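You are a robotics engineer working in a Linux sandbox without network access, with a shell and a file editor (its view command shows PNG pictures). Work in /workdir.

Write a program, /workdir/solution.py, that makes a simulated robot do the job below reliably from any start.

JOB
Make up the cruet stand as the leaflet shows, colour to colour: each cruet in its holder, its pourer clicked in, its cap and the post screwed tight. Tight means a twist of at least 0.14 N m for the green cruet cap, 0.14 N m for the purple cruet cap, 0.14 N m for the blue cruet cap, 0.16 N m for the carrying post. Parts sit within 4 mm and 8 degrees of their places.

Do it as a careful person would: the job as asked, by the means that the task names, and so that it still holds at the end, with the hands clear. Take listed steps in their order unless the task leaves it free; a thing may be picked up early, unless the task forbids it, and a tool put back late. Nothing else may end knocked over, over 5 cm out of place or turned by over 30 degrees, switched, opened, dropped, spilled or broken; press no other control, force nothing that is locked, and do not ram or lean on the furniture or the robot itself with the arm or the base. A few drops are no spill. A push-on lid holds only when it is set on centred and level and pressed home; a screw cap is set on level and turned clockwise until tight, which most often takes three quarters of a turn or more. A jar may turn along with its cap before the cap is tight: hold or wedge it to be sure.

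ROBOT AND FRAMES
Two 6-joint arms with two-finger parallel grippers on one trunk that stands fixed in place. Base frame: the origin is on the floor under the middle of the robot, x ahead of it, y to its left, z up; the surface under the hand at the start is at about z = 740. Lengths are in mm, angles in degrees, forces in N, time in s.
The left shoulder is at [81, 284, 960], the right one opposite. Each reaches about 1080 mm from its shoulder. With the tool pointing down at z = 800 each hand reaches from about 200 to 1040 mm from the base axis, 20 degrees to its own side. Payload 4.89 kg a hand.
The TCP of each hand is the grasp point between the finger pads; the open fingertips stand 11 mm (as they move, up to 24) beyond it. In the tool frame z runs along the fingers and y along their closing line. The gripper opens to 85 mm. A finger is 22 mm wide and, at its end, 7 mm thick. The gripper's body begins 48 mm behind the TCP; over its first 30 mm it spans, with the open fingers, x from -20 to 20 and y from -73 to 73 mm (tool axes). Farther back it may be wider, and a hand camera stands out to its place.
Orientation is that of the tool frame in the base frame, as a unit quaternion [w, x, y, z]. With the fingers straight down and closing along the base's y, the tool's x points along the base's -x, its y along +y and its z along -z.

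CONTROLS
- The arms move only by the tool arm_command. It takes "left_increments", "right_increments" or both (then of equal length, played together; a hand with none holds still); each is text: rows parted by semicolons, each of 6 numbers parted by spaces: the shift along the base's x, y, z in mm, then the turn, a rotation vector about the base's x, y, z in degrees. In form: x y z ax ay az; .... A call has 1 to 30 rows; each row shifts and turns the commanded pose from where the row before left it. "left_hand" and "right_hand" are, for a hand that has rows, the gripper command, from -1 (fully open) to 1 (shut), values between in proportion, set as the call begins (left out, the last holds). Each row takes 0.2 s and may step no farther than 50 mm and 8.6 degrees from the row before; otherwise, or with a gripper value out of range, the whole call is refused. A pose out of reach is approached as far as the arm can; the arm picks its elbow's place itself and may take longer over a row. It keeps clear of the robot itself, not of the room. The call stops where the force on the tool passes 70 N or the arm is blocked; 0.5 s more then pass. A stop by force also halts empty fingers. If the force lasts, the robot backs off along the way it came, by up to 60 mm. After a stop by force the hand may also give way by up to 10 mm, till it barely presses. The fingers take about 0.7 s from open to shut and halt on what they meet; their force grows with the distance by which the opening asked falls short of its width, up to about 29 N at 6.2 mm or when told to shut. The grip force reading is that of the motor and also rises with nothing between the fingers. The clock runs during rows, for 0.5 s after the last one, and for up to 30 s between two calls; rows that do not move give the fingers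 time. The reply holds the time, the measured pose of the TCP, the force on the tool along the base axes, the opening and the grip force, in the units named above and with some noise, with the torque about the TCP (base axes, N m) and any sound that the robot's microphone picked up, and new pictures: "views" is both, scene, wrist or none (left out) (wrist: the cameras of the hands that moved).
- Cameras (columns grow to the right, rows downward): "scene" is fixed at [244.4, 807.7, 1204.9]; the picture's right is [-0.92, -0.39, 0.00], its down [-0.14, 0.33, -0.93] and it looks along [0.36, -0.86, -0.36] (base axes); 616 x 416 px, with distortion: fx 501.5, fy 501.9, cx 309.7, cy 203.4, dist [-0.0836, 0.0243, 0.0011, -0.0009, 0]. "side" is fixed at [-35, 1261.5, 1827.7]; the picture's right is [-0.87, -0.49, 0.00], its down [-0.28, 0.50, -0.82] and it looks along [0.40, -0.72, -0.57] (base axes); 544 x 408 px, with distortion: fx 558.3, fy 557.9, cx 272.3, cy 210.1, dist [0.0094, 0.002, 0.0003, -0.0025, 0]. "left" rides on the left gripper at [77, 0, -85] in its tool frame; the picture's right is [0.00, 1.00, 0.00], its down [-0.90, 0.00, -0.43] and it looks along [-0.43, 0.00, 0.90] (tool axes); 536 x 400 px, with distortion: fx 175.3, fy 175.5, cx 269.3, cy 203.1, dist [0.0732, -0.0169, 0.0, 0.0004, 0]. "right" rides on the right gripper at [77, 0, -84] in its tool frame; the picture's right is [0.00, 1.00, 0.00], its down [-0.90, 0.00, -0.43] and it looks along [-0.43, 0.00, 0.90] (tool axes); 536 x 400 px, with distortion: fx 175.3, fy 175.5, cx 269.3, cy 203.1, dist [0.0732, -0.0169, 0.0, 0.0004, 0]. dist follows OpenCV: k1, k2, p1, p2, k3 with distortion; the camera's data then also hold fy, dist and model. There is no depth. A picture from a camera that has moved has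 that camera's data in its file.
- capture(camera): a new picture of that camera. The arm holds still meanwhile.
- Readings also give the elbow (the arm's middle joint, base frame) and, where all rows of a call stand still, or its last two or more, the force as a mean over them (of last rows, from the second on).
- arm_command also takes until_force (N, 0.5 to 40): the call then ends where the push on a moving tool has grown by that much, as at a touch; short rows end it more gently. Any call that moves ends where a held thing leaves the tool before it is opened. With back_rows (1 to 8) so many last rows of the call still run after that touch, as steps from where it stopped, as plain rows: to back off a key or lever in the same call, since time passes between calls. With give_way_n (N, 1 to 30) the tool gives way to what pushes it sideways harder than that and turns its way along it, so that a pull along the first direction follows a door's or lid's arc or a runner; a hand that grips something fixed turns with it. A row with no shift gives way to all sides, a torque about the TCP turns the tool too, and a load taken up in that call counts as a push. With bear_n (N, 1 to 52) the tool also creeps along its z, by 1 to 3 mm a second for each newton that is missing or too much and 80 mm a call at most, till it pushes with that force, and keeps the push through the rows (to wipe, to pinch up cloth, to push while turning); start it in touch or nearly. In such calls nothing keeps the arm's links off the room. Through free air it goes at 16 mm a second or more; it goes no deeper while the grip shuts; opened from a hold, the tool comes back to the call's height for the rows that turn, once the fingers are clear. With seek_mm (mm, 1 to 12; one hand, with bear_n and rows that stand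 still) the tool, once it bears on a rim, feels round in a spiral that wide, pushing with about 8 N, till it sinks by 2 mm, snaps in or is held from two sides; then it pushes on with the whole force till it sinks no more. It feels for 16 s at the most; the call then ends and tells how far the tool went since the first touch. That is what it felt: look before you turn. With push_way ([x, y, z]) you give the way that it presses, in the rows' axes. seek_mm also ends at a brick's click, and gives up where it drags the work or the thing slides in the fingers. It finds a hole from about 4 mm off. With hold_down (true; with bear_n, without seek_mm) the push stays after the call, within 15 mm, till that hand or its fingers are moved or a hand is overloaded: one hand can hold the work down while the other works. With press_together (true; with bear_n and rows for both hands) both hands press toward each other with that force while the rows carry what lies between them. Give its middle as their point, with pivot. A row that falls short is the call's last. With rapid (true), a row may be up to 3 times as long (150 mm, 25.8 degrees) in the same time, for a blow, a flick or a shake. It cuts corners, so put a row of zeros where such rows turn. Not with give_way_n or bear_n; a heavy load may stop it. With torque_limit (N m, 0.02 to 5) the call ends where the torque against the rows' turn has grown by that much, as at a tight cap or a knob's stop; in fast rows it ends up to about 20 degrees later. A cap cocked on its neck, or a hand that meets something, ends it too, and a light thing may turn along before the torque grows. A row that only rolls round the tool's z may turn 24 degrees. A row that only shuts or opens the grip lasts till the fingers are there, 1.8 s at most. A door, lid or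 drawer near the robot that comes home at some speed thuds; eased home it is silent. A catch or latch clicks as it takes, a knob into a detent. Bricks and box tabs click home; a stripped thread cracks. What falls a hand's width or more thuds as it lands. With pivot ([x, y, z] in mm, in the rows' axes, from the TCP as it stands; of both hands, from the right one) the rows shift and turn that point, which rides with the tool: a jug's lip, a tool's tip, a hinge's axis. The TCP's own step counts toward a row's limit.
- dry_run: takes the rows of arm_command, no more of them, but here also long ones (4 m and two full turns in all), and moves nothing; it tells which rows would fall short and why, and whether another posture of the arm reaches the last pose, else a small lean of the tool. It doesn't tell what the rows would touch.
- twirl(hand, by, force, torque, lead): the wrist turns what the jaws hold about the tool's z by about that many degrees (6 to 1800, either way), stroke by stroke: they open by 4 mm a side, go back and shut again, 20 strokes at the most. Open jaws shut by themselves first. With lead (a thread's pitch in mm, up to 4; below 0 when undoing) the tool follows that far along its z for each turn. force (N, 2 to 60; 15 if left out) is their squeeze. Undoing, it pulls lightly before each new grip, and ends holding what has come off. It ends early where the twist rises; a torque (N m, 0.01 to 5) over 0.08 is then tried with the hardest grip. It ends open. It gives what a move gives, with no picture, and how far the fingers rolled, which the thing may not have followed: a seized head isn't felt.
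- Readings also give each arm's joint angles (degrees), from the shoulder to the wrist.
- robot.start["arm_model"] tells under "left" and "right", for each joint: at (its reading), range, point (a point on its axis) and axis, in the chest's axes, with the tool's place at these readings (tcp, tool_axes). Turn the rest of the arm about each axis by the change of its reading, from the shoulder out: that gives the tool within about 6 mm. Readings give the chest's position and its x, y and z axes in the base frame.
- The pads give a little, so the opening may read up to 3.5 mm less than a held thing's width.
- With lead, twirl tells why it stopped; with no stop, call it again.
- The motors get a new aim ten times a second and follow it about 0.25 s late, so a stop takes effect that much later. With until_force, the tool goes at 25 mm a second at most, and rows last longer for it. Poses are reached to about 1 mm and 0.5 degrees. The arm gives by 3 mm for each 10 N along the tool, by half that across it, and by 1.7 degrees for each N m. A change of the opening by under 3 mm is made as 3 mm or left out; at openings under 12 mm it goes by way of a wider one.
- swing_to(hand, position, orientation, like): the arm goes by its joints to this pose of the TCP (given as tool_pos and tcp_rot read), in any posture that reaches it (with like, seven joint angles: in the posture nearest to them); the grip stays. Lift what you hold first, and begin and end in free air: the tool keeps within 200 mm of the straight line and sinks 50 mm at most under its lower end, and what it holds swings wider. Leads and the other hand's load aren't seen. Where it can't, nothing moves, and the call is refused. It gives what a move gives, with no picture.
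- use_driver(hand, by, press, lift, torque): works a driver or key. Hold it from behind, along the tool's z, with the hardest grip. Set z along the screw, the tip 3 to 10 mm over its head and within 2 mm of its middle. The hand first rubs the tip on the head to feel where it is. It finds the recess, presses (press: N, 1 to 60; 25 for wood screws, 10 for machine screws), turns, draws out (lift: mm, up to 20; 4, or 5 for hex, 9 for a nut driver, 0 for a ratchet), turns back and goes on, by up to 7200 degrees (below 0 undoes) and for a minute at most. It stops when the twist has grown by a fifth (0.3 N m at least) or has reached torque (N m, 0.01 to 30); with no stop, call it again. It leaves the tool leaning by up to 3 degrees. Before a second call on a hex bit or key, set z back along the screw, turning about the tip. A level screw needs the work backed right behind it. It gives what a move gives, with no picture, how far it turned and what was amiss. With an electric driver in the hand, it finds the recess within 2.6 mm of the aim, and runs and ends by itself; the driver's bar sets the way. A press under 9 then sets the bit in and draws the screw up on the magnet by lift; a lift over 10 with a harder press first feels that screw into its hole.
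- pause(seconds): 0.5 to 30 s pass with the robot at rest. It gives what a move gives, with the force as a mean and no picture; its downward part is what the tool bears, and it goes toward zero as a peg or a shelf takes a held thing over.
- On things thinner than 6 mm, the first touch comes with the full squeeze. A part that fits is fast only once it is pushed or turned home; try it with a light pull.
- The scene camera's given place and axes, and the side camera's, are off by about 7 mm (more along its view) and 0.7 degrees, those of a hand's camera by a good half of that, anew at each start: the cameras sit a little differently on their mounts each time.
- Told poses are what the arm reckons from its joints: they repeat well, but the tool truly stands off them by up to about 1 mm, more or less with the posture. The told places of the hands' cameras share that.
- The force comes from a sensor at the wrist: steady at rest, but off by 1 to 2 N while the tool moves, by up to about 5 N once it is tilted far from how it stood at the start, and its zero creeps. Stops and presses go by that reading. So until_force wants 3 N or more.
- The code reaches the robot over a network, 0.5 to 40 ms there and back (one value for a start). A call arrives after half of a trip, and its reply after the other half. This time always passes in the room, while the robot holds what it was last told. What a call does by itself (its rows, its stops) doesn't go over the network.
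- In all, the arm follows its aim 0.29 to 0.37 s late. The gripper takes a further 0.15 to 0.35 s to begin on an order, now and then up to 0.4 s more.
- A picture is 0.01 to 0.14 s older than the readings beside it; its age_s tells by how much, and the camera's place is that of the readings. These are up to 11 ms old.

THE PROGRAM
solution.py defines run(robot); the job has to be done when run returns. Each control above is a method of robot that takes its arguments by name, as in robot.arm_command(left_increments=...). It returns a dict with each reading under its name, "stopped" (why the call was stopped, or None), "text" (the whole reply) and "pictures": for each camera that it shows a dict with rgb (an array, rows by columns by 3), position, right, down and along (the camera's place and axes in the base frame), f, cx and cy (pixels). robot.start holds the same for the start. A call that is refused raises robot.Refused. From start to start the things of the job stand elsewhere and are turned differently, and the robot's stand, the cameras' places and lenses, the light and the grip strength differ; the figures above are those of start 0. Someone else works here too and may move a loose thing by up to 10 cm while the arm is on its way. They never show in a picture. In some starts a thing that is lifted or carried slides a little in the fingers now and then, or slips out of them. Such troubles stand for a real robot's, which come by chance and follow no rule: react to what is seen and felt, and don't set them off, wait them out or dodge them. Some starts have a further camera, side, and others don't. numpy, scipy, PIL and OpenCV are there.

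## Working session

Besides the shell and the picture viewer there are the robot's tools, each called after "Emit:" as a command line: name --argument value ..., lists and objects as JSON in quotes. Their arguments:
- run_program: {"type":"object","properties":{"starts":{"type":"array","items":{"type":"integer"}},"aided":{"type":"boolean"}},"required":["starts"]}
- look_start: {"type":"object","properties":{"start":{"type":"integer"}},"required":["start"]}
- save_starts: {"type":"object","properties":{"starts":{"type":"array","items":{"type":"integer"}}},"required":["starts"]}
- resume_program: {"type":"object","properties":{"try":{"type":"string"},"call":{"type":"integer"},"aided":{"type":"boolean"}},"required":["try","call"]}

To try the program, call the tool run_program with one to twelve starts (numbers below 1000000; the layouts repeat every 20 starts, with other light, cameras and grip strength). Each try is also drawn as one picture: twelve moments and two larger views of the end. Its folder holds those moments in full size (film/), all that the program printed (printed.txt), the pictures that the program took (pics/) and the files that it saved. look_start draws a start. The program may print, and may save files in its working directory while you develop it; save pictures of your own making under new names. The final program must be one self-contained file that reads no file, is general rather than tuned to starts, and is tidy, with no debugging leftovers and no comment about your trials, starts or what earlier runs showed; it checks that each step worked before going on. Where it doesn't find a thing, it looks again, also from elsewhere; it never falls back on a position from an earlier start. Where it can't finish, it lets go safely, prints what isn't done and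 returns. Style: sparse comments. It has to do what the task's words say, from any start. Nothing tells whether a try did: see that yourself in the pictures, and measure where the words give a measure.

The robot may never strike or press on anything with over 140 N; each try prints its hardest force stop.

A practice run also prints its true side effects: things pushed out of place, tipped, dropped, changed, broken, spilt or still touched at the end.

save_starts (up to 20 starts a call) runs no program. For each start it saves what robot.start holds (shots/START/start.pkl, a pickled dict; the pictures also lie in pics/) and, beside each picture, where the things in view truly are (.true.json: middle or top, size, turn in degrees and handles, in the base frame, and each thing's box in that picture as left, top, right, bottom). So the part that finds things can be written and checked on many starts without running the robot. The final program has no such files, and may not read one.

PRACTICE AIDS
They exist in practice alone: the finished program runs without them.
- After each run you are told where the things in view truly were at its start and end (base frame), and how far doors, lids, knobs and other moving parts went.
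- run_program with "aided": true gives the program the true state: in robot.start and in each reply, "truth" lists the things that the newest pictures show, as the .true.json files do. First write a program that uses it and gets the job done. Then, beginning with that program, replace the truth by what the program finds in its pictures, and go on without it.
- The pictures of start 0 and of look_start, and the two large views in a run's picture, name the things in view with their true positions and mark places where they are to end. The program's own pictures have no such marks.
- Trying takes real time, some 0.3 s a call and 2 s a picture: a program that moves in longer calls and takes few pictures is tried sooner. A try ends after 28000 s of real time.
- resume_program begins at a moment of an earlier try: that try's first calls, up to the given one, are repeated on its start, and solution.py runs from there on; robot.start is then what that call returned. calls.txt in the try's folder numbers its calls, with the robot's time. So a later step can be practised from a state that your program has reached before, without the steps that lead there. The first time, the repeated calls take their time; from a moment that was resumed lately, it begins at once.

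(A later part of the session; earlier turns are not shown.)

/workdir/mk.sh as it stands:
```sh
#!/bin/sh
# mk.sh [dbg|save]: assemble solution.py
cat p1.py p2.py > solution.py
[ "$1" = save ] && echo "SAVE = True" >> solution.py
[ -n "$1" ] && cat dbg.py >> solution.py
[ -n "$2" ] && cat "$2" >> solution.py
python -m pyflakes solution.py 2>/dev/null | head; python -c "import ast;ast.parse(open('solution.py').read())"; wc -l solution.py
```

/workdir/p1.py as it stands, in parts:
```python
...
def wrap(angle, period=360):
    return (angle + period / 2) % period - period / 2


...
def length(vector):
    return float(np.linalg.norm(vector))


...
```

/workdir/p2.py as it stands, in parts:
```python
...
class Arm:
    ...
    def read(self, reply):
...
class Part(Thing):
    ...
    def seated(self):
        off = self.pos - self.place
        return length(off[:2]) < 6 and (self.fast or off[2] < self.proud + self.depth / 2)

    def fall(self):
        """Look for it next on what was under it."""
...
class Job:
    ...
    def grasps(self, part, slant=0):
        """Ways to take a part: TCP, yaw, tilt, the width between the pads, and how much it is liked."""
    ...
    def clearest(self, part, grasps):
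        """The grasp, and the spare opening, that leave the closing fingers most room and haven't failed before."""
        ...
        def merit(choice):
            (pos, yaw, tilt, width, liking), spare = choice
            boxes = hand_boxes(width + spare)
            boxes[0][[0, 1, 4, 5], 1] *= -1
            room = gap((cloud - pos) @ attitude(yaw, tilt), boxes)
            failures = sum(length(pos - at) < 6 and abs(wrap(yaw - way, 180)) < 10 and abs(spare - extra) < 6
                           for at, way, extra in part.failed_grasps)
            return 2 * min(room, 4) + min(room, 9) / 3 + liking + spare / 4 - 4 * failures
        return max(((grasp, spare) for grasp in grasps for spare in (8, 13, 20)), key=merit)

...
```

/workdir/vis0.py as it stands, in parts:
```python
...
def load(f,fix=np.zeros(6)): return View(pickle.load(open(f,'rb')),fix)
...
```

```bash
cd /workdir && cp p2.py p2_031.py && python - <<'EOF'
s = open('p2.py').read()

def rep(a, b):
    global s
    assert s.count(a) == 1, (s.count(a), a)
    s = s.replace(a, b)

rep("""            failures = sum(length(pos - at) < 6 and abs(wrap(yaw - way, 180)) < 10 and abs(spare - extra) < 6
                           for at, way, extra in part.failed_grasps)
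            return 2 * min(room, 4) + min(room, 9) / 3 + liking + spare / 4 - 4 * failures
""", """            failures = sum(1 + (length(pos - at) < 6 and abs(spare - extra) < 6) for at, way, extra in part.failed_grasps
                           if length(pos - at) < 30 and abs(wrap(yaw - way, 180)) < 20)
            return 2 * min(room, 4) + min(room, 9) / 3 + liking + spare / 4 - 2 * failures
""")
rep("""(self.fast or off[2] < self.proud + self.depth / 2)""", """(self.fast or off[2] < self.proud + self.depth / 2 and self.lean < 8)""")
open('p2.py', 'w').write(s)
EOF
awk 'length > 120' p2.py
cat > t40.py <<'EOF'
import sys,pickle,numpy as np,glob
np.set_printoptions(precision=1,suppress=True)
for ver in ('p2_031.py','p2.py'):
    G={}; exec(open('p1.py').read()+open(ver).read(),G)
    class R: start=pickle.load(open(sorted(glob.glob('shots/*/start.pkl'))[0],'rb'))
    job=G['Job'](R); d=pickle.load(open('runs/031_start561/s562.pkl','rb'))
    for t in [job.stand,*job.parts,*job.trays]: t.pos,t.rot=d['world'][t.name]
    part=[c for c in job.caps if c.name=='purple cap'][0]; wrap=G['wrap']
    askew=wrap(-90-G['bearing'](part.rot[:,2])); out=[]
    for i in range(12):
        gs=[(p,y,t,w,l-6*(abs(wrap(y+askew))>135)) for p,y,t,w,l in job.grasps(part)]
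        (p,y,t,w,l),sp=job.clearest(part,gs); part.failed_grasps.append((p,y,sp)); out.append('%d/%d'%(y,sp))
    print(ver,'askew %d'%askew,' '.join(out))
EOF
python t40.py
```

```text
            failures = sum(1 + (length(pos - at) < 6 and abs(spare - extra) < 6) for at, way, extra in part.failed_grasps
p2_031.py askew 176 -86/20 -86/20 -86/20 -86/13 -86/13 -86/13 -86/20 -41/20 48/20 -56/20 63/20 -71/20
p2.py askew 176 -86/20 -86/20 -41/20 48/20 -86/20 3/20 -41/20 48/20 -86/13 -41/20 48/20 3/20
```

```bash
cd /workdir && python - <<'EOF'
s = open('p2.py').read()
a = """            failures = sum(1 + (length(pos - at) < 6 and abs(spare - extra) < 6) for at, way, extra in part.failed_grasps
                           if length(pos - at) < 30 and abs(wrap(yaw - way, 180)) < 20)
            return 2 * min(room, 4) + min(room, 9) / 3 + liking + spare / 4 - 2 * failures
"""
b = """            dislike = sum(4 if length(pos - at) < 6 and abs(spare - extra) < 6 else 2
                          for at, way, extra in part.failed_grasps
                          if length(pos - at) < 30 and abs(wrap(yaw - way, 180)) < 20)
            return 2 * min(room, 4) + min(room, 9) / 3 + spare / 4 + liking - dislike
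"""
assert s.count(a) == 1
s = s.replace(a, b)
a = """        off = self.pos - self.place
        return length(off[:2]) < 6 and (self.fast or off[2] < self.proud + self.depth / 2 and self.lean < 8)
"""
b = """        off = self.pos - self.place
        sunk = off[2] < self.proud + self.depth / 2 and self.lean < 8
        return length(off[:2]) < 6 and (self.fast or sunk)
"""
assert s.count(a) == 1
s = s.replace(a, b)
open('p2.py', 'w').write(s)
EOF
python t40.py; ./mk.sh; awk 'length > 120' solution.py; grep -n "open(\|pickle\|truth" solution.py; diff final_026.py solution.py; cp solution.py cand_032.py; cp p2.py p2_032.py
```

```text
p2_031.py askew 176 -86/20 -86/20 -86/20 -86/13 -86/13 -86/13 -86/20 -41/20 48/20 -56/20 63/20 -71/20
p2.py askew 176 -86/20 -86/20 -41/20 48/20 -86/20 3/20 -41/20 48/20 -86/13 -41/20 48/20 3/20
1281 solution.py
688c688
<         self.turned, self.failed_grasps = 0.0, []
---
>         self.turned, self.failed_grasps, self.missed_at = 0.0, [], np.zeros(3)
697c697,698
<         return length(off[:2]) < 6 and (self.fast or off[2] < self.proud + self.depth / 2)
---
>         sunk = off[2] < self.proud + self.depth / 2 and self.lean < 8
>         return length(off[:2]) < 6 and (self.fast or sunk)
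972,974c973,976
<             failures = sum(length(pos - at) < 6 and abs(wrap(yaw - way, 180)) < 10 and abs(spare - extra) < 6
<                            for at, way, extra in part.failed_grasps)
<             return 2 * min(room, 4) + min(room, 9) / 3 + liking + spare / 4 - 4 * failures
---
>             dislike = sum(4 if length(pos - at) < 6 and abs(spare - extra) < 6 else 2
>                           for at, way, extra in part.failed_grasps
>                           if length(pos - at) < 30 and abs(wrap(yaw - way, 180)) < 20)
>             return 2 * min(room, 4) + min(room, 9) / 3 + spare / 4 + liking - dislike
980a983
>         part.failed_grasps.append((pos, yaw, spare))
983d985
<         part.failed_grasps.append((pos, yaw, spare))
1007c1009
<         """Make sure that a part is still where it was, as far as other things let the picture show it."""
---
>         """Make sure that a part is still where it was, unless it is covered or was missed there in error before."""
1010c1012,1013
<         if covered < 0.5 and not self.stayed(part, [shot], slack):
---
>         if covered < 0.5 and length(part.middle - part.missed_at) > 6 and not self.stayed(part, [shot], slack):
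>             part.missed_at = part.middle
1074c1077,1078
<         if abs(askew) > 30 or length((part.at(part.waist) - self.free_spot(arm, part))[:2]) > 45:
---
>         astray = length((part.at(part.waist) - self.free_spot(arm, part))[:2])
>         if abs(askew) > 30 or astray > 45 or part.failed_grasps:
1117c1121
<             if not self.stayed(self.stand, [shot], 3):
---
>             if attempt < 2 and not self.stayed(self.stand, [shot], 3):
1125c1129,1130
<         for radius, count in ((0, 1), (2.2, 6), (4.4, 8)):
---
>         rim = -np.inf
>         for radius, count in ((0, 1), (2.2, 6), (4.4, 8), (0, 1)):
1130,1131c1135,1136
<                 drift = (arm.pos - arm.aim) * [1, 1, 0]
<                 if not arm.feel(goal - drift - 16 * UP, 11):
---
>                 below, hanging = goal - (arm.pos - arm.aim) * [1, 1, 0] - 16 * UP, arm.force[2]
>                 if not arm.feel(below, 11):
1133,1134c1138,1139
<                 short = arm.pos[2] - goal[2]
<                 if short < part.depth / 2:
---
>                 short, rim = arm.pos[2] - goal[2], max(rim, arm.pos[2])
>                 if short < part.depth / 2 or arm.pos[2] < rim - 0.65 * part.depth:
1138a1144,1145
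>                 if arm.force[2] < hanging - 2 and arm.feel(below, 11):  # its seat holds it back, so it was in
>                     return
1159a1167
>         part.base.grip = part.seat[2] + part.shape.height - 42  # keeps the palm off the spout from now on
1241a1250
>         """Cruets, pourers, caps, post; a cruet that is left without its cap is gone over again from the holder up."""
1243,1247c1252,1260
<         for cruet in sorted(self.cruets, key=lambda part: self.arms[0].ceiling(part.place, attitude(0))):
<             self.mount(cruet)
<         for part in [*sorted(self.pourers, key=lambda part: part.lean), *self.caps, self.post]:
<             if part.base in (self.stand, *self.mounted):
<                 self.mount(part)
---
>         order = [*sorted(self.cruets, key=lambda part: self.arms[0].ceiling(part.place, attitude(0))),
>                  *sorted(self.pourers, key=lambda part: part.lean), *self.caps]
>         for _ in range(2):
>             due = [part for cap in self.caps if cap not in self.mounted for part in (cap, cap.base, cap.base.base)]
>             self.mounted = [part for part in self.mounted if part not in due]
>             for part in order:
>                 if part in due and part.base in (self.stand, *self.mounted):
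>                     self.mount(part)
>         self.mount(self.post)
```

Emit:
run_program --starts '[600,601,602,603,604,605,606,607,608,609]'

```text
start 600: the program ran to its end; ended at 1015 s after 471 calls; force stops 0; side effects: none; picture: runs/032_start600/film.png
truly, at the start (base frame, mm): cruet stand middle [647.0, 73.0, 758.0], turned -96.0 degrees; light soy cruet middle [569.0, 269.0, 800.0], turned -81.0 degrees; dark soy cruet middle [553.0, 368.0, 800.0], turned -81.0 degrees; vinegar cruet middle [668.0, 286.0, 800.0], turned -81.0 degrees; green pourer middle [555.0, -97.0, 758.0], turned 90.0 degrees; green cruet cap middle [650.0, -165.0, 764.0], turned 90.0 degrees; purple pourer middle [555.0, -165.0, 758.0], turned 90.0 degrees; purple cruet cap middle [650.0, -233.0, 764.0], turned 90.0 degrees; blue pourer middle [559.0, -314.0, 751.0], turned 126.0 degrees; blue cruet cap middle [650.0, -97.0, 764.0], turned 90.0 degrees; carrying post middle [655.0, 390.0, 839.0], turned 99.0 degrees; cream tray middle [610.0, 327.0, 752.0], turned -81.0 degrees; orange tray middle [605.0, -165.0, 747.0], turned -90.0 degrees
truly, at the end (base frame, mm): cruet stand middle [647.0, 73.0, 758.0], turned -96.0 degrees; light soy cruet middle [624.0, 126.0, 812.0], turned -69.0 degrees; dark soy cruet middle [613.0, 26.0, 812.0], turned -129.0 degrees; vinegar cruet middle [705.0, 66.0, 812.0], turned -99.0 degrees; green pourer middle [624.0, 126.0, 875.0], turned 117.0 degrees; green cruet cap middle [624.0, 126.0, 874.0], turned 87.0 degrees; purple pourer middle [613.0, 26.0, 875.0], turned 58.0 degrees; purple cruet cap middle [613.0, 26.0, 874.0], turned 87.0 degrees; blue pourer middle [705.0, 66.0, 875.0], turned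 66.0 degrees; blue cruet cap middle [705.0, 66.0, 874.0], turned 87.0 degrees; carrying post middle [647.0, 73.0, 851.0], turned 113.0 degrees; cream tray middle [610.0, 327.0, 752.0], turned -81.0 degrees; orange tray middle [605.0, -165.0, 747.0], turned -90.0 degrees
Trouble: the purple cruet slid down in the fingers.
The blue cap stands a twist of 0.22 N m.
The green cap stands a twist of 0.26 N m.
The purple cap stands a twist of 0.24 N m.
The post stands a twist of 0.24 N m.
The cruet stand is made up.

start 601: the program ran to its end; ended at 1015 s after 467 calls; force stops 0; side effects: none; picture: runs/032_start601/film.png
truly, at the start (base frame, mm): cruet stand middle [619.0, -10.0, 758.0], turned -90.0 degrees; light soy cruet middle [606.0, 230.0, 800.0], turned -108.0 degrees; dark soy cruet middle [636.0, 325.0, 800.0], turned -108.0 degrees; vinegar cruet middle [701.0, 200.0, 800.0], turned -108.0 degrees; green pourer middle [605.0, -197.0, 758.0], turned 90.0 degrees; green cruet cap middle [700.0, -265.0, 764.0], turned 90.0 degrees; purple pourer middle [605.0, -265.0, 758.0], turned 90.0 degrees; purple cruet cap middle [700.0, -333.0, 764.0], turned 90.0 degrees; blue pourer middle [563.0, -286.0, 755.0], turned -70.0 degrees; blue cruet cap middle [700.0, -197.0, 764.0], turned 90.0 degrees; carrying post middle [738.0, 298.0, 839.0], turned 72.0 degrees; cream tray middle [669.0, 263.0, 752.0], turned -108.0 degrees; orange tray middle [655.0, -265.0, 747.0], turned -90.0 degrees
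truly, at the end (base frame, mm): cruet stand middle [619.0, -10.0, 758.0], turned -90.0 degrees; light soy cruet middle [590.0, 40.0, 812.0], turned -62.0 degrees; dark soy cruet middle [590.0, -60.0, 812.0], turned -122.0 degrees; vinegar cruet middle [677.0, -10.0, 812.0], turned -92.0 degrees; green pourer middle [590.0, 40.0, 875.0], turned 117.0 degrees; green cruet cap middle [590.0, 40.0, 874.0], turned 87.0 degrees; purple pourer middle [590.0, -60.0, 875.0], turned 57.0 degrees; purple cruet cap middle [590.0, -60.0, 874.0], turned 87.0 degrees; blue pourer middle [677.0, -10.0, 875.0], turned 81.0 degrees; blue cruet cap middle [677.0, -10.0, 874.0], turned 91.0 degrees; carrying post middle [619.0, -10.0, 851.0], turned 78.0 degrees; orange tray middle [655.0, -265.0, 747.0], turned -90.0 degrees; cream tray middle [669.0, 263.0, 752.0], turned -108.0 degrees
The blue cap stands a twist of 0.24 N m.
The green cap stands a twist of 0.38 N m.
The purple cap stands a twist of 0.23 N m.
The post stands a twist of 0.31 N m.
The cruet stand is made up.

start 602: the program ran to its end; ended at 979 s after 458 calls; force stops 0; side effects: none; picture: runs/032_start602/film.png
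truly, at the start (base frame, mm): cruet stand middle [606.0, -52.0, 758.0], turned 84.0 degrees; light soy cruet middle [605.0, 135.0, 800.0], turned -90.0 degrees; dark soy cruet middle [605.0, 235.0, 800.0], turned -90.0 degrees; vinegar cruet middle [705.0, 135.0, 800.0], turned -90.0 degrees; green pourer middle [610.0, -243.0, 758.0], turned 94.0 degrees; green cruet cap middle [709.0, -305.0, 764.0], turned 94.0 degrees; purple pourer middle [615.0, -311.0, 758.0], turned 94.0 degrees; purple cruet cap middle [714.0, -372.0, 764.0], turned 94.0 degrees; blue pourer middle [578.0, -347.0, 755.0], turned -56.0 degrees; blue cruet cap middle [705.0, -237.0, 764.0], turned 94.0 degrees; carrying post middle [710.0, 240.0, 839.0], turned 90.0 degrees; orange tray middle [664.0, -307.0, 747.0], turned -86.0 degrees; cream tray middle [655.0, 185.0, 752.0], turned -90.0 degrees
truly, at the end (base frame, mm): cruet stand middle [607.0, -52.0, 758.0], turned 84.0 degrees; light soy cruet middle [630.0, -105.0, 812.0], turned -69.0 degrees; dark soy cruet middle [641.0, -5.0, 812.0], turned -129.0 degrees; vinegar cruet middle [549.0, -46.0, 812.0], turned -99.0 degrees; green pourer middle [630.0, -105.0, 875.0], turned 113.0 degrees; green cruet cap middle [630.0, -105.0, 874.0], turned 91.0 degrees; purple cruet cap middle [641.0, -5.0, 874.0], turned 91.0 degrees; blue pourer middle [549.0, -46.0, 875.0], turned 100.0 degrees; blue cruet cap middle [549.0, -46.0, 874.0], turned 92.0 degrees; carrying post middle [607.0, -52.0, 851.0], turned 95.0 degrees; orange tray middle [664.0, -307.0, 747.0], turned -86.0 degrees; cream tray middle [655.0, 185.0, 752.0], turned -90.0 degrees
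The blue cap stands a twist of 0.22 N m.
The green cap stands a twist of 0.22 N m.
The purple cap stands a twist of 0.27 N m.
The post stands a twist of 0.24 N m.
The cruet stand is made up.

start 603: the program ran to its end; ended at 941 s after 442 calls; force stops 0; side effects: none; picture: runs/032_start603/film.png
truly, at the start (base frame, mm): cruet stand middle [602.0, -11.0, 758.0], turned -99.0 degrees; light soy cruet middle [557.0, 188.0, 800.0], turned -87.0 degrees; dark soy cruet middle [553.0, 288.0, 800.0], turned -87.0 degrees; vinegar cruet middle [657.0, 193.0, 800.0], turned -87.0 degrees; green pourer middle [559.0, -188.0, 758.0], turned 87.0 degrees; green cruet cap middle [650.0, -261.0, 764.0], turned 87.0 degrees; purple pourer middle [555.0, -256.0, 758.0], turned 87.0 degrees; purple cruet cap middle [646.0, -329.0, 764.0], turned 87.0 degrees; blue pourer middle [541.0, -349.0, 755.0], turned -30.0 degrees; blue cruet cap middle [654.0, -194.0, 764.0], turned 87.0 degrees; carrying post middle [657.0, 298.0, 839.0], turned 93.0 degrees; orange tray middle [605.0, -259.0, 747.0], turned -93.0 degrees; cream tray middle [605.0, 240.0, 752.0], turned -87.0 degrees
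truly, at the end (base frame, mm): cruet stand middle [602.0, -11.0, 758.0], turned -99.0 degrees; light soy cruet middle [581.0, 43.0, 812.0], turned -72.0 degrees; dark soy cruet middle [565.0, -56.0, 812.0], turned -132.0 degrees; vinegar cruet middle [659.0, -20.0, 812.0], turned -102.0 degrees; green pourer middle [581.0, 43.0, 875.0], turned 83.0 degrees; green cruet cap middle [581.0, 43.0, 874.0], turned 55.0 degrees; purple pourer middle [565.0, -56.0, 875.0], turned 55.0 degrees; purple cruet cap middle [565.0, -56.0, 874.0], turned 85.0 degrees; blue pourer middle [659.0, -20.0, 875.0], turned 100.0 degrees; blue cruet cap middle [659.0, -20.0, 874.0], turned 83.0 degrees; carrying post middle [602.0, -11.0, 851.0], turned 97.0 degrees; orange tray middle [605.0, -259.0, 747.0], turned -93.0 degrees; cream tray middle [605.0, 240.0, 752.0], turned -87.0 degrees
The blue cap stands a twist of 0.21 N m.
The green cap stands a twist of 0.28 N m.
The purple cap stands a twist of 0.38 N m.
The post stands a twist of 0.22 N m.
The cruet stand is made up.

start 604: the program ran to its end; ended at 1028 s after 464 calls; force stops 0; side effects: none; picture: runs/032_start604/film.png
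truly, at the start (base frame, mm): cruet stand middle [783.0, -14.0, 758.0], turned -101.0 degrees; light soy cruet middle [720.0, 186.0, 800.0], turned -91.0 degrees; dark soy cruet middle [723.0, 286.0, 800.0], turned -91.0 degrees; vinegar cruet middle [820.0, 184.0, 800.0], turned -91.0 degrees; green pourer middle [717.0, -189.0, 758.0], turned 88.0 degrees; green cruet cap middle [810.0, -260.0, 764.0], turned 88.0 degrees; purple pourer middle [715.0, -257.0, 758.0], turned 88.0 degrees; purple cruet cap middle [808.0, -328.0, 764.0], turned 88.0 degrees; blue pourer middle [501.0, -296.0, 751.0], turned 158.0 degrees; blue cruet cap middle [812.0, -192.0, 764.0], turned 88.0 degrees; carrying post middle [828.0, 288.0, 839.0], turned 89.0 degrees; orange tray middle [765.0, -259.0, 747.0], turned -92.0 degrees; cream tray middle [771.0, 235.0, 752.0], turned -91.0 degrees
truly, at the end (base frame, mm): cruet stand middle [784.0, -13.0, 758.0], turned -101.0 degrees; light soy cruet middle [765.0, 41.0, 812.0], turned -73.0 degrees; dark soy cruet middle [746.0, -57.0, 812.0], turned -133.0 degrees; vinegar cruet middle [841.0, -24.0, 812.0], turned -103.0 degrees; green pourer middle [765.0, 41.0, 875.0], turned 96.0 degrees; green cruet cap middle [765.0, 41.0, 874.0], turned 54.0 degrees; purple pourer middle [746.0, -57.0, 875.0], turned 55.0 degrees; purple cruet cap middle [746.0, -57.0, 874.0], turned 86.0 degrees; blue pourer middle [841.0, -24.0, 875.0], turned 54.0 degrees; blue cruet cap middle [841.0, -24.0, 874.0], turned 86.0 degrees; carrying post middle [784.0, -13.0, 851.0], turned 91.0 degrees
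The blue cap stands a twist of 0.21 N m.
The green cap stands a twist of 0.20 N m.
The purple cap stands a twist of 0.22 N m.
The post stands a twist of 0.24 N m.
The cruet stand is made up.

start 605: the program ran to its end; ended at 982 s after 450 calls; force stops 0; side effects: none; picture: runs/032_start605/film.png
truly, at the start (base frame, mm): cruet stand middle [732.0, -33.0, 758.0], turned -91.0 degrees; light soy cruet middle [734.0, 211.0, 800.0], turned -96.0 degrees; dark soy cruet middle [743.0, 310.0, 800.0], turned -96.0 degrees; vinegar cruet middle [833.0, 201.0, 800.0], turned -96.0 degrees; green pourer middle [705.0, -197.0, 758.0], turned 90.0 degrees; green cruet cap middle [800.0, -265.0, 764.0], turned 90.0 degrees; purple pourer middle [705.0, -265.0, 758.0], turned 90.0 degrees; purple cruet cap middle [800.0, -333.0, 764.0], turned 90.0 degrees; blue pourer middle [697.0, -342.0, 755.0], turned 119.0 degrees; blue cruet cap middle [800.0, -197.0, 764.0], turned 90.0 degrees; carrying post middle [848.0, 305.0, 839.0], turned 84.0 degrees; orange tray middle [755.0, -265.0, 747.0], turned -90.0 degrees; cream tray middle [788.0, 256.0, 752.0], turned -96.0 degrees
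truly, at the end (base frame, mm): cruet stand middle [732.0, -33.0, 758.0], turned -91.0 degrees; light soy cruet middle [705.0, 18.0, 812.0], turned -64.0 degrees; dark soy cruet middle [702.0, -82.0, 812.0], turned -124.0 degrees; vinegar cruet middle [790.0, -34.0, 812.0], turned -94.0 degrees; green pourer middle [705.0, 18.0, 875.0], turned 117.0 degrees; green cruet cap middle [705.0, 18.0, 874.0], turned 86.0 degrees; purple pourer middle [702.0, -82.0, 875.0], turned 57.0 degrees; purple cruet cap middle [702.0, -82.0, 874.0], turned 88.0 degrees; blue pourer middle [790.0, -34.0, 875.0], turned 98.0 degrees; blue cruet cap middle [790.0, -34.0, 874.0], turned 87.0 degrees; carrying post middle [732.0, -33.0, 851.0], turned 88.0 degrees
The blue cap stands a twist of 0.25 N m.
The green cap stands a twist of 0.25 N m.
The purple cap stands a twist of 0.21 N m.
The post stands a twist of 0.23 N m.
The cruet stand is made up.

start 606: the program ran to its end; ended at 982 s after 438 calls; force stops 0; side effects: none; picture: runs/032_start606/film.png
truly, at the start (base frame, mm): cruet stand middle [651.0, 19.0, 758.0], turned -91.0 degrees; light soy cruet middle [551.0, 254.0, 800.0], turned -94.0 degrees; dark soy cruet middle [559.0, 354.0, 800.0], turned -94.0 degrees; vinegar cruet middle [651.0, 246.0, 800.0], turned -94.0 degrees; green pourer middle [574.0, -153.0, 758.0], turned 93.0 degrees; green cruet cap middle [672.0, -217.0, 764.0], turned 93.0 degrees; purple pourer middle [577.0, -221.0, 758.0], turned 93.0 degrees; purple cruet cap middle [676.0, -285.0, 764.0], turned 93.0 degrees; blue pourer middle [548.0, -304.0, 755.0], turned 52.0 degrees; blue cruet cap middle [669.0, -149.0, 764.0], turned 93.0 degrees; carrying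 post middle [664.0, 350.0, 839.0], turned 86.0 degrees; cream tray middle [605.0, 300.0, 752.0], turned -94.0 degrees; orange tray middle [627.0, -219.0, 747.0], turned -87.0 degrees
truly, at the end (base frame, mm): cruet stand middle [651.0, 19.0, 758.0], turned -91.0 degrees; light soy cruet middle [623.0, 70.0, 812.0], turned -64.0 degrees; dark soy cruet middle [621.0, -31.0, 812.0], turned -124.0 degrees; vinegar cruet middle [709.0, 17.0, 812.0], turned -94.0 degrees; green pourer middle [623.0, 70.0, 875.0], turned 120.0 degrees; green cruet cap middle [623.0, 70.0, 874.0], turned 120.0 degrees; purple pourer middle [621.0, -31.0, 875.0], turned 60.0 degrees; purple cruet cap middle [621.0, -31.0, 874.0], turned 90.0 degrees; blue pourer middle [709.0, 17.0, 875.0], turned 76.0 degrees; blue cruet cap middle [709.0, 17.0, 874.0], turned 91.0 degrees; carrying post middle [651.0, 19.0, 851.0], turned 90.0 degrees; cream tray middle [605.0, 300.0, 752.0], turned -94.0 degrees; orange tray middle [627.0, -219.0, 747.0], turned -87.0 degrees
The blue cap stands a twist of 0.24 N m.
The green cap stands a twist of 0.22 N m.
The purple cap stands a twist of 0.25 N m.
The post stands a twist of 0.27 N m.
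The cruet stand is made up.

start 607: the program ran to its end; ended at 1006 s after 449 calls; force stops 0; side effects: none; picture: runs/032_start607/film.png
truly, at the start (base frame, mm): cruet stand middle [599.0, -62.0, 758.0], turned -89.0 degrees; light soy cruet middle [557.0, 143.0, 800.0], turned -89.0 degrees; dark soy cruet middle [555.0, 243.0, 800.0], turned -89.0 degrees; vinegar cruet middle [657.0, 144.0, 800.0], turned -89.0 degrees; green pourer middle [571.0, -233.0, 758.0], turned 85.0 degrees; green cruet cap middle [660.0, -308.0, 764.0], turned 85.0 degrees; purple pourer middle [566.0, -300.0, 758.0], turned 85.0 degrees; purple cruet cap middle [655.0, -376.0, 764.0], turned 85.0 degrees; blue pourer middle [465.0, -434.0, 751.0], turned -23.0 degrees; blue cruet cap middle [666.0, -240.0, 764.0], turned 85.0 degrees; carrying post middle [660.0, 249.0, 839.0], turned 91.0 degrees; orange tray middle [616.0, -304.0, 747.0], turned -95.0 degrees; cream tray middle [606.0, 193.0, 752.0], turned -89.0 degrees; leaflet middle [863.0, -98.0, 873.0], turned -87.0 degrees
truly, at the end (base frame, mm): cruet stand middle [599.0, -62.0, 758.0], turned -89.0 degrees; light soy cruet middle [569.0, -12.0, 812.0], turned -62.0 degrees; dark soy cruet middle [571.0, -113.0, 812.0], turned -122.0 degrees; vinegar cruet middle [657.0, -61.0, 812.0], turned -92.0 degrees; green pourer middle [569.0, -12.0, 875.0], turned 112.0 degrees; green cruet cap middle [569.0, -12.0, 874.0], turned 52.0 degrees; purple pourer middle [571.0, -113.0, 875.0], turned 53.0 degrees; purple cruet cap middle [571.0, -113.0, 874.0], turned 83.0 degrees; blue pourer middle [657.0, -61.0, 875.0], turned 100.0 degrees; blue cruet cap middle [657.0, -61.0, 874.0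], turned 76.0 degrees; carrying post middle [599.0, -62.0, 851.0], turned 102.0 degrees; orange tray middle [616.0, -304.0, 747.0], turned -95.0 degrees; cream tray middle [606.0, 193.0, 752.0], turned -89.0 degrees
The blue cap stands a twist of 0.23 N m.
The green cap stands a twist of 0.33 N m.
The purple cap stands a twist of 0.21 N m.
The post stands a twist of 0.27 N m.
The cruet stand is made up.

start 608: the program ran to its end; ended at 966 s after 445 calls; force stops 0; side effects: none; picture: runs/032_start608/film.png
truly, at the start (base frame, mm): cruet stand middle [741.0, -61.0, 758.0], turned -102.0 degrees; light soy cruet middle [663.0, 148.0, 800.0], turned -95.0 degrees; dark soy cruet middle [671.0, 248.0, 800.0], turned -95.0 degrees; vinegar cruet middle [763.0, 140.0, 800.0], turned -95.0 degrees; green pourer middle [655.0, -247.0, 758.0], turned 90.0 degrees; green cruet cap middle [750.0, -315.0, 764.0], turned 90.0 degrees; purple pourer middle [655.0, -315.0, 758.0], turned 90.0 degrees; purple cruet cap middle [750.0, -383.0, 764.0], turned 90.0 degrees; blue pourer middle [668.0, -447.0, 751.0], turned -23.0 degrees; blue cruet cap middle [750.0, -247.0, 764.0], turned 90.0 degrees; carrying post middle [776.0, 245.0, 839.0], turned 85.0 degrees; cream tray middle [717.0, 194.0, 752.0], turned -95.0 degrees; orange tray middle [705.0, -315.0, 747.0], turned -90.0 degrees
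truly, at the end (base frame, mm): cruet stand middle [742.0, -61.0, 758.0], turned -102.0 degrees; light soy cruet middle [724.0, -6.0, 812.0], turned -74.0 degrees; dark soy cruet middle [703.0, -104.0, 812.0], turned -134.0 degrees; vinegar cruet middle [798.0, -73.0, 812.0], turned -104.0 degrees; green pourer middle [724.0, -6.0, 875.0], turned 87.0 degrees; green cruet cap middle [724.0, -6.0, 874.0], turned 87.0 degrees; purple pourer middle [703.0, -104.0, 875.0], turned 50.0 degrees; purple cruet cap middle [703.0, -104.0, 874.0], turned 88.0 degrees; blue pourer middle [798.0, -73.0, 875.0], turned 72.0 degrees; blue cruet cap middle [798.0, -73.0, 874.0], turned 87.0 degrees; carrying post middle [742.0, -61.0, 851.0], turned 90.0 degrees; orange tray middle [705.0, -315.0, 747.0], turned -90.0 degrees
The blue cap stands a twist of 0.22 N m.
The green cap stands a twist of 0.22 N m.
The purple cap stands a twist of 0.20 N m.
The post stands a twist of 0.24 N m.
The cruet stand is made up.

start 609: the program ran to its end; ended at 1066 s after 464 calls; force stops 0; side effects: none; picture: runs/032_start609/film.png
truly, at the start (base frame, mm): cruet stand middle [642.0, -114.0, 758.0], turned -4.0 degrees; light soy cruet middle [672.0, 77.0, 800.0], turned -90.0 degrees; dark soy cruet middle [672.0, 177.0, 800.0], turned -90.0 degrees; vinegar cruet middle [772.0, 77.0, 800.0], turned -90.0 degrees; green pourer middle [655.0, -297.0, 758.0], turned 90.0 degrees; green cruet cap middle [750.0, -365.0, 764.0], turned 90.0 degrees; purple pourer middle [655.0, -365.0, 758.0], turned 90.0 degrees; purple cruet cap middle [750.0, -433.0, 764.0], turned 90.0 degrees; blue pourer middle [620.0, -447.0, 755.0], turned 126.0 degrees; blue cruet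 cap middle [750.0, -297.0, 764.0], turned 90.0 degrees; carrying post middle [777.0, 182.0, 839.0], turned 90.0 degrees; cream tray middle [722.0, 127.0, 752.0], turned -90.0 degrees; orange tray middle [705.0, -365.0, 747.0], turned -90.0 degrees
truly, at the end (base frame, mm): cruet stand middle [643.0, -114.0, 758.0], turned -4.0 degrees; light soy cruet middle [590.0, -140.0, 812.0], turned -67.0 degrees; dark soy cruet middle [691.0, -147.0, 812.0], turned -127.0 degrees; vinegar cruet middle [647.0, -57.0, 812.0], turned -97.0 degrees; green pourer middle [590.0, -140.0, 875.0], turned 118.0 degrees; green cruet cap middle [590.0, -140.0, 874.0], turned 117.0 degrees; purple pourer middle [691.0, -147.0, 875.0], turned 57.0 degrees; purple cruet cap middle [691.0, -147.0, 874.0], turned 87.0 degrees; blue pourer middle [647.0, -57.0, 875.0], turned 117.0 degrees; blue cruet cap middle [647.0, -57.0, 874.0], turned 87.0 degrees; carrying post middle [643.0, -114.0, 851.0], turned 95.0 degrees; orange tray middle [705.0, -365.0, 747.0], turned -90.0 degrees
Trouble: the blue cruet slid down in the fingers.
The blue cap stands a twist of 0.24 N m.
The green cap stands a twist of 0.24 N m.
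The purple cap stands a twist of 0.24 N m.
The post stands a twist of 0.26 N m.
The cruet stand is made up.
```

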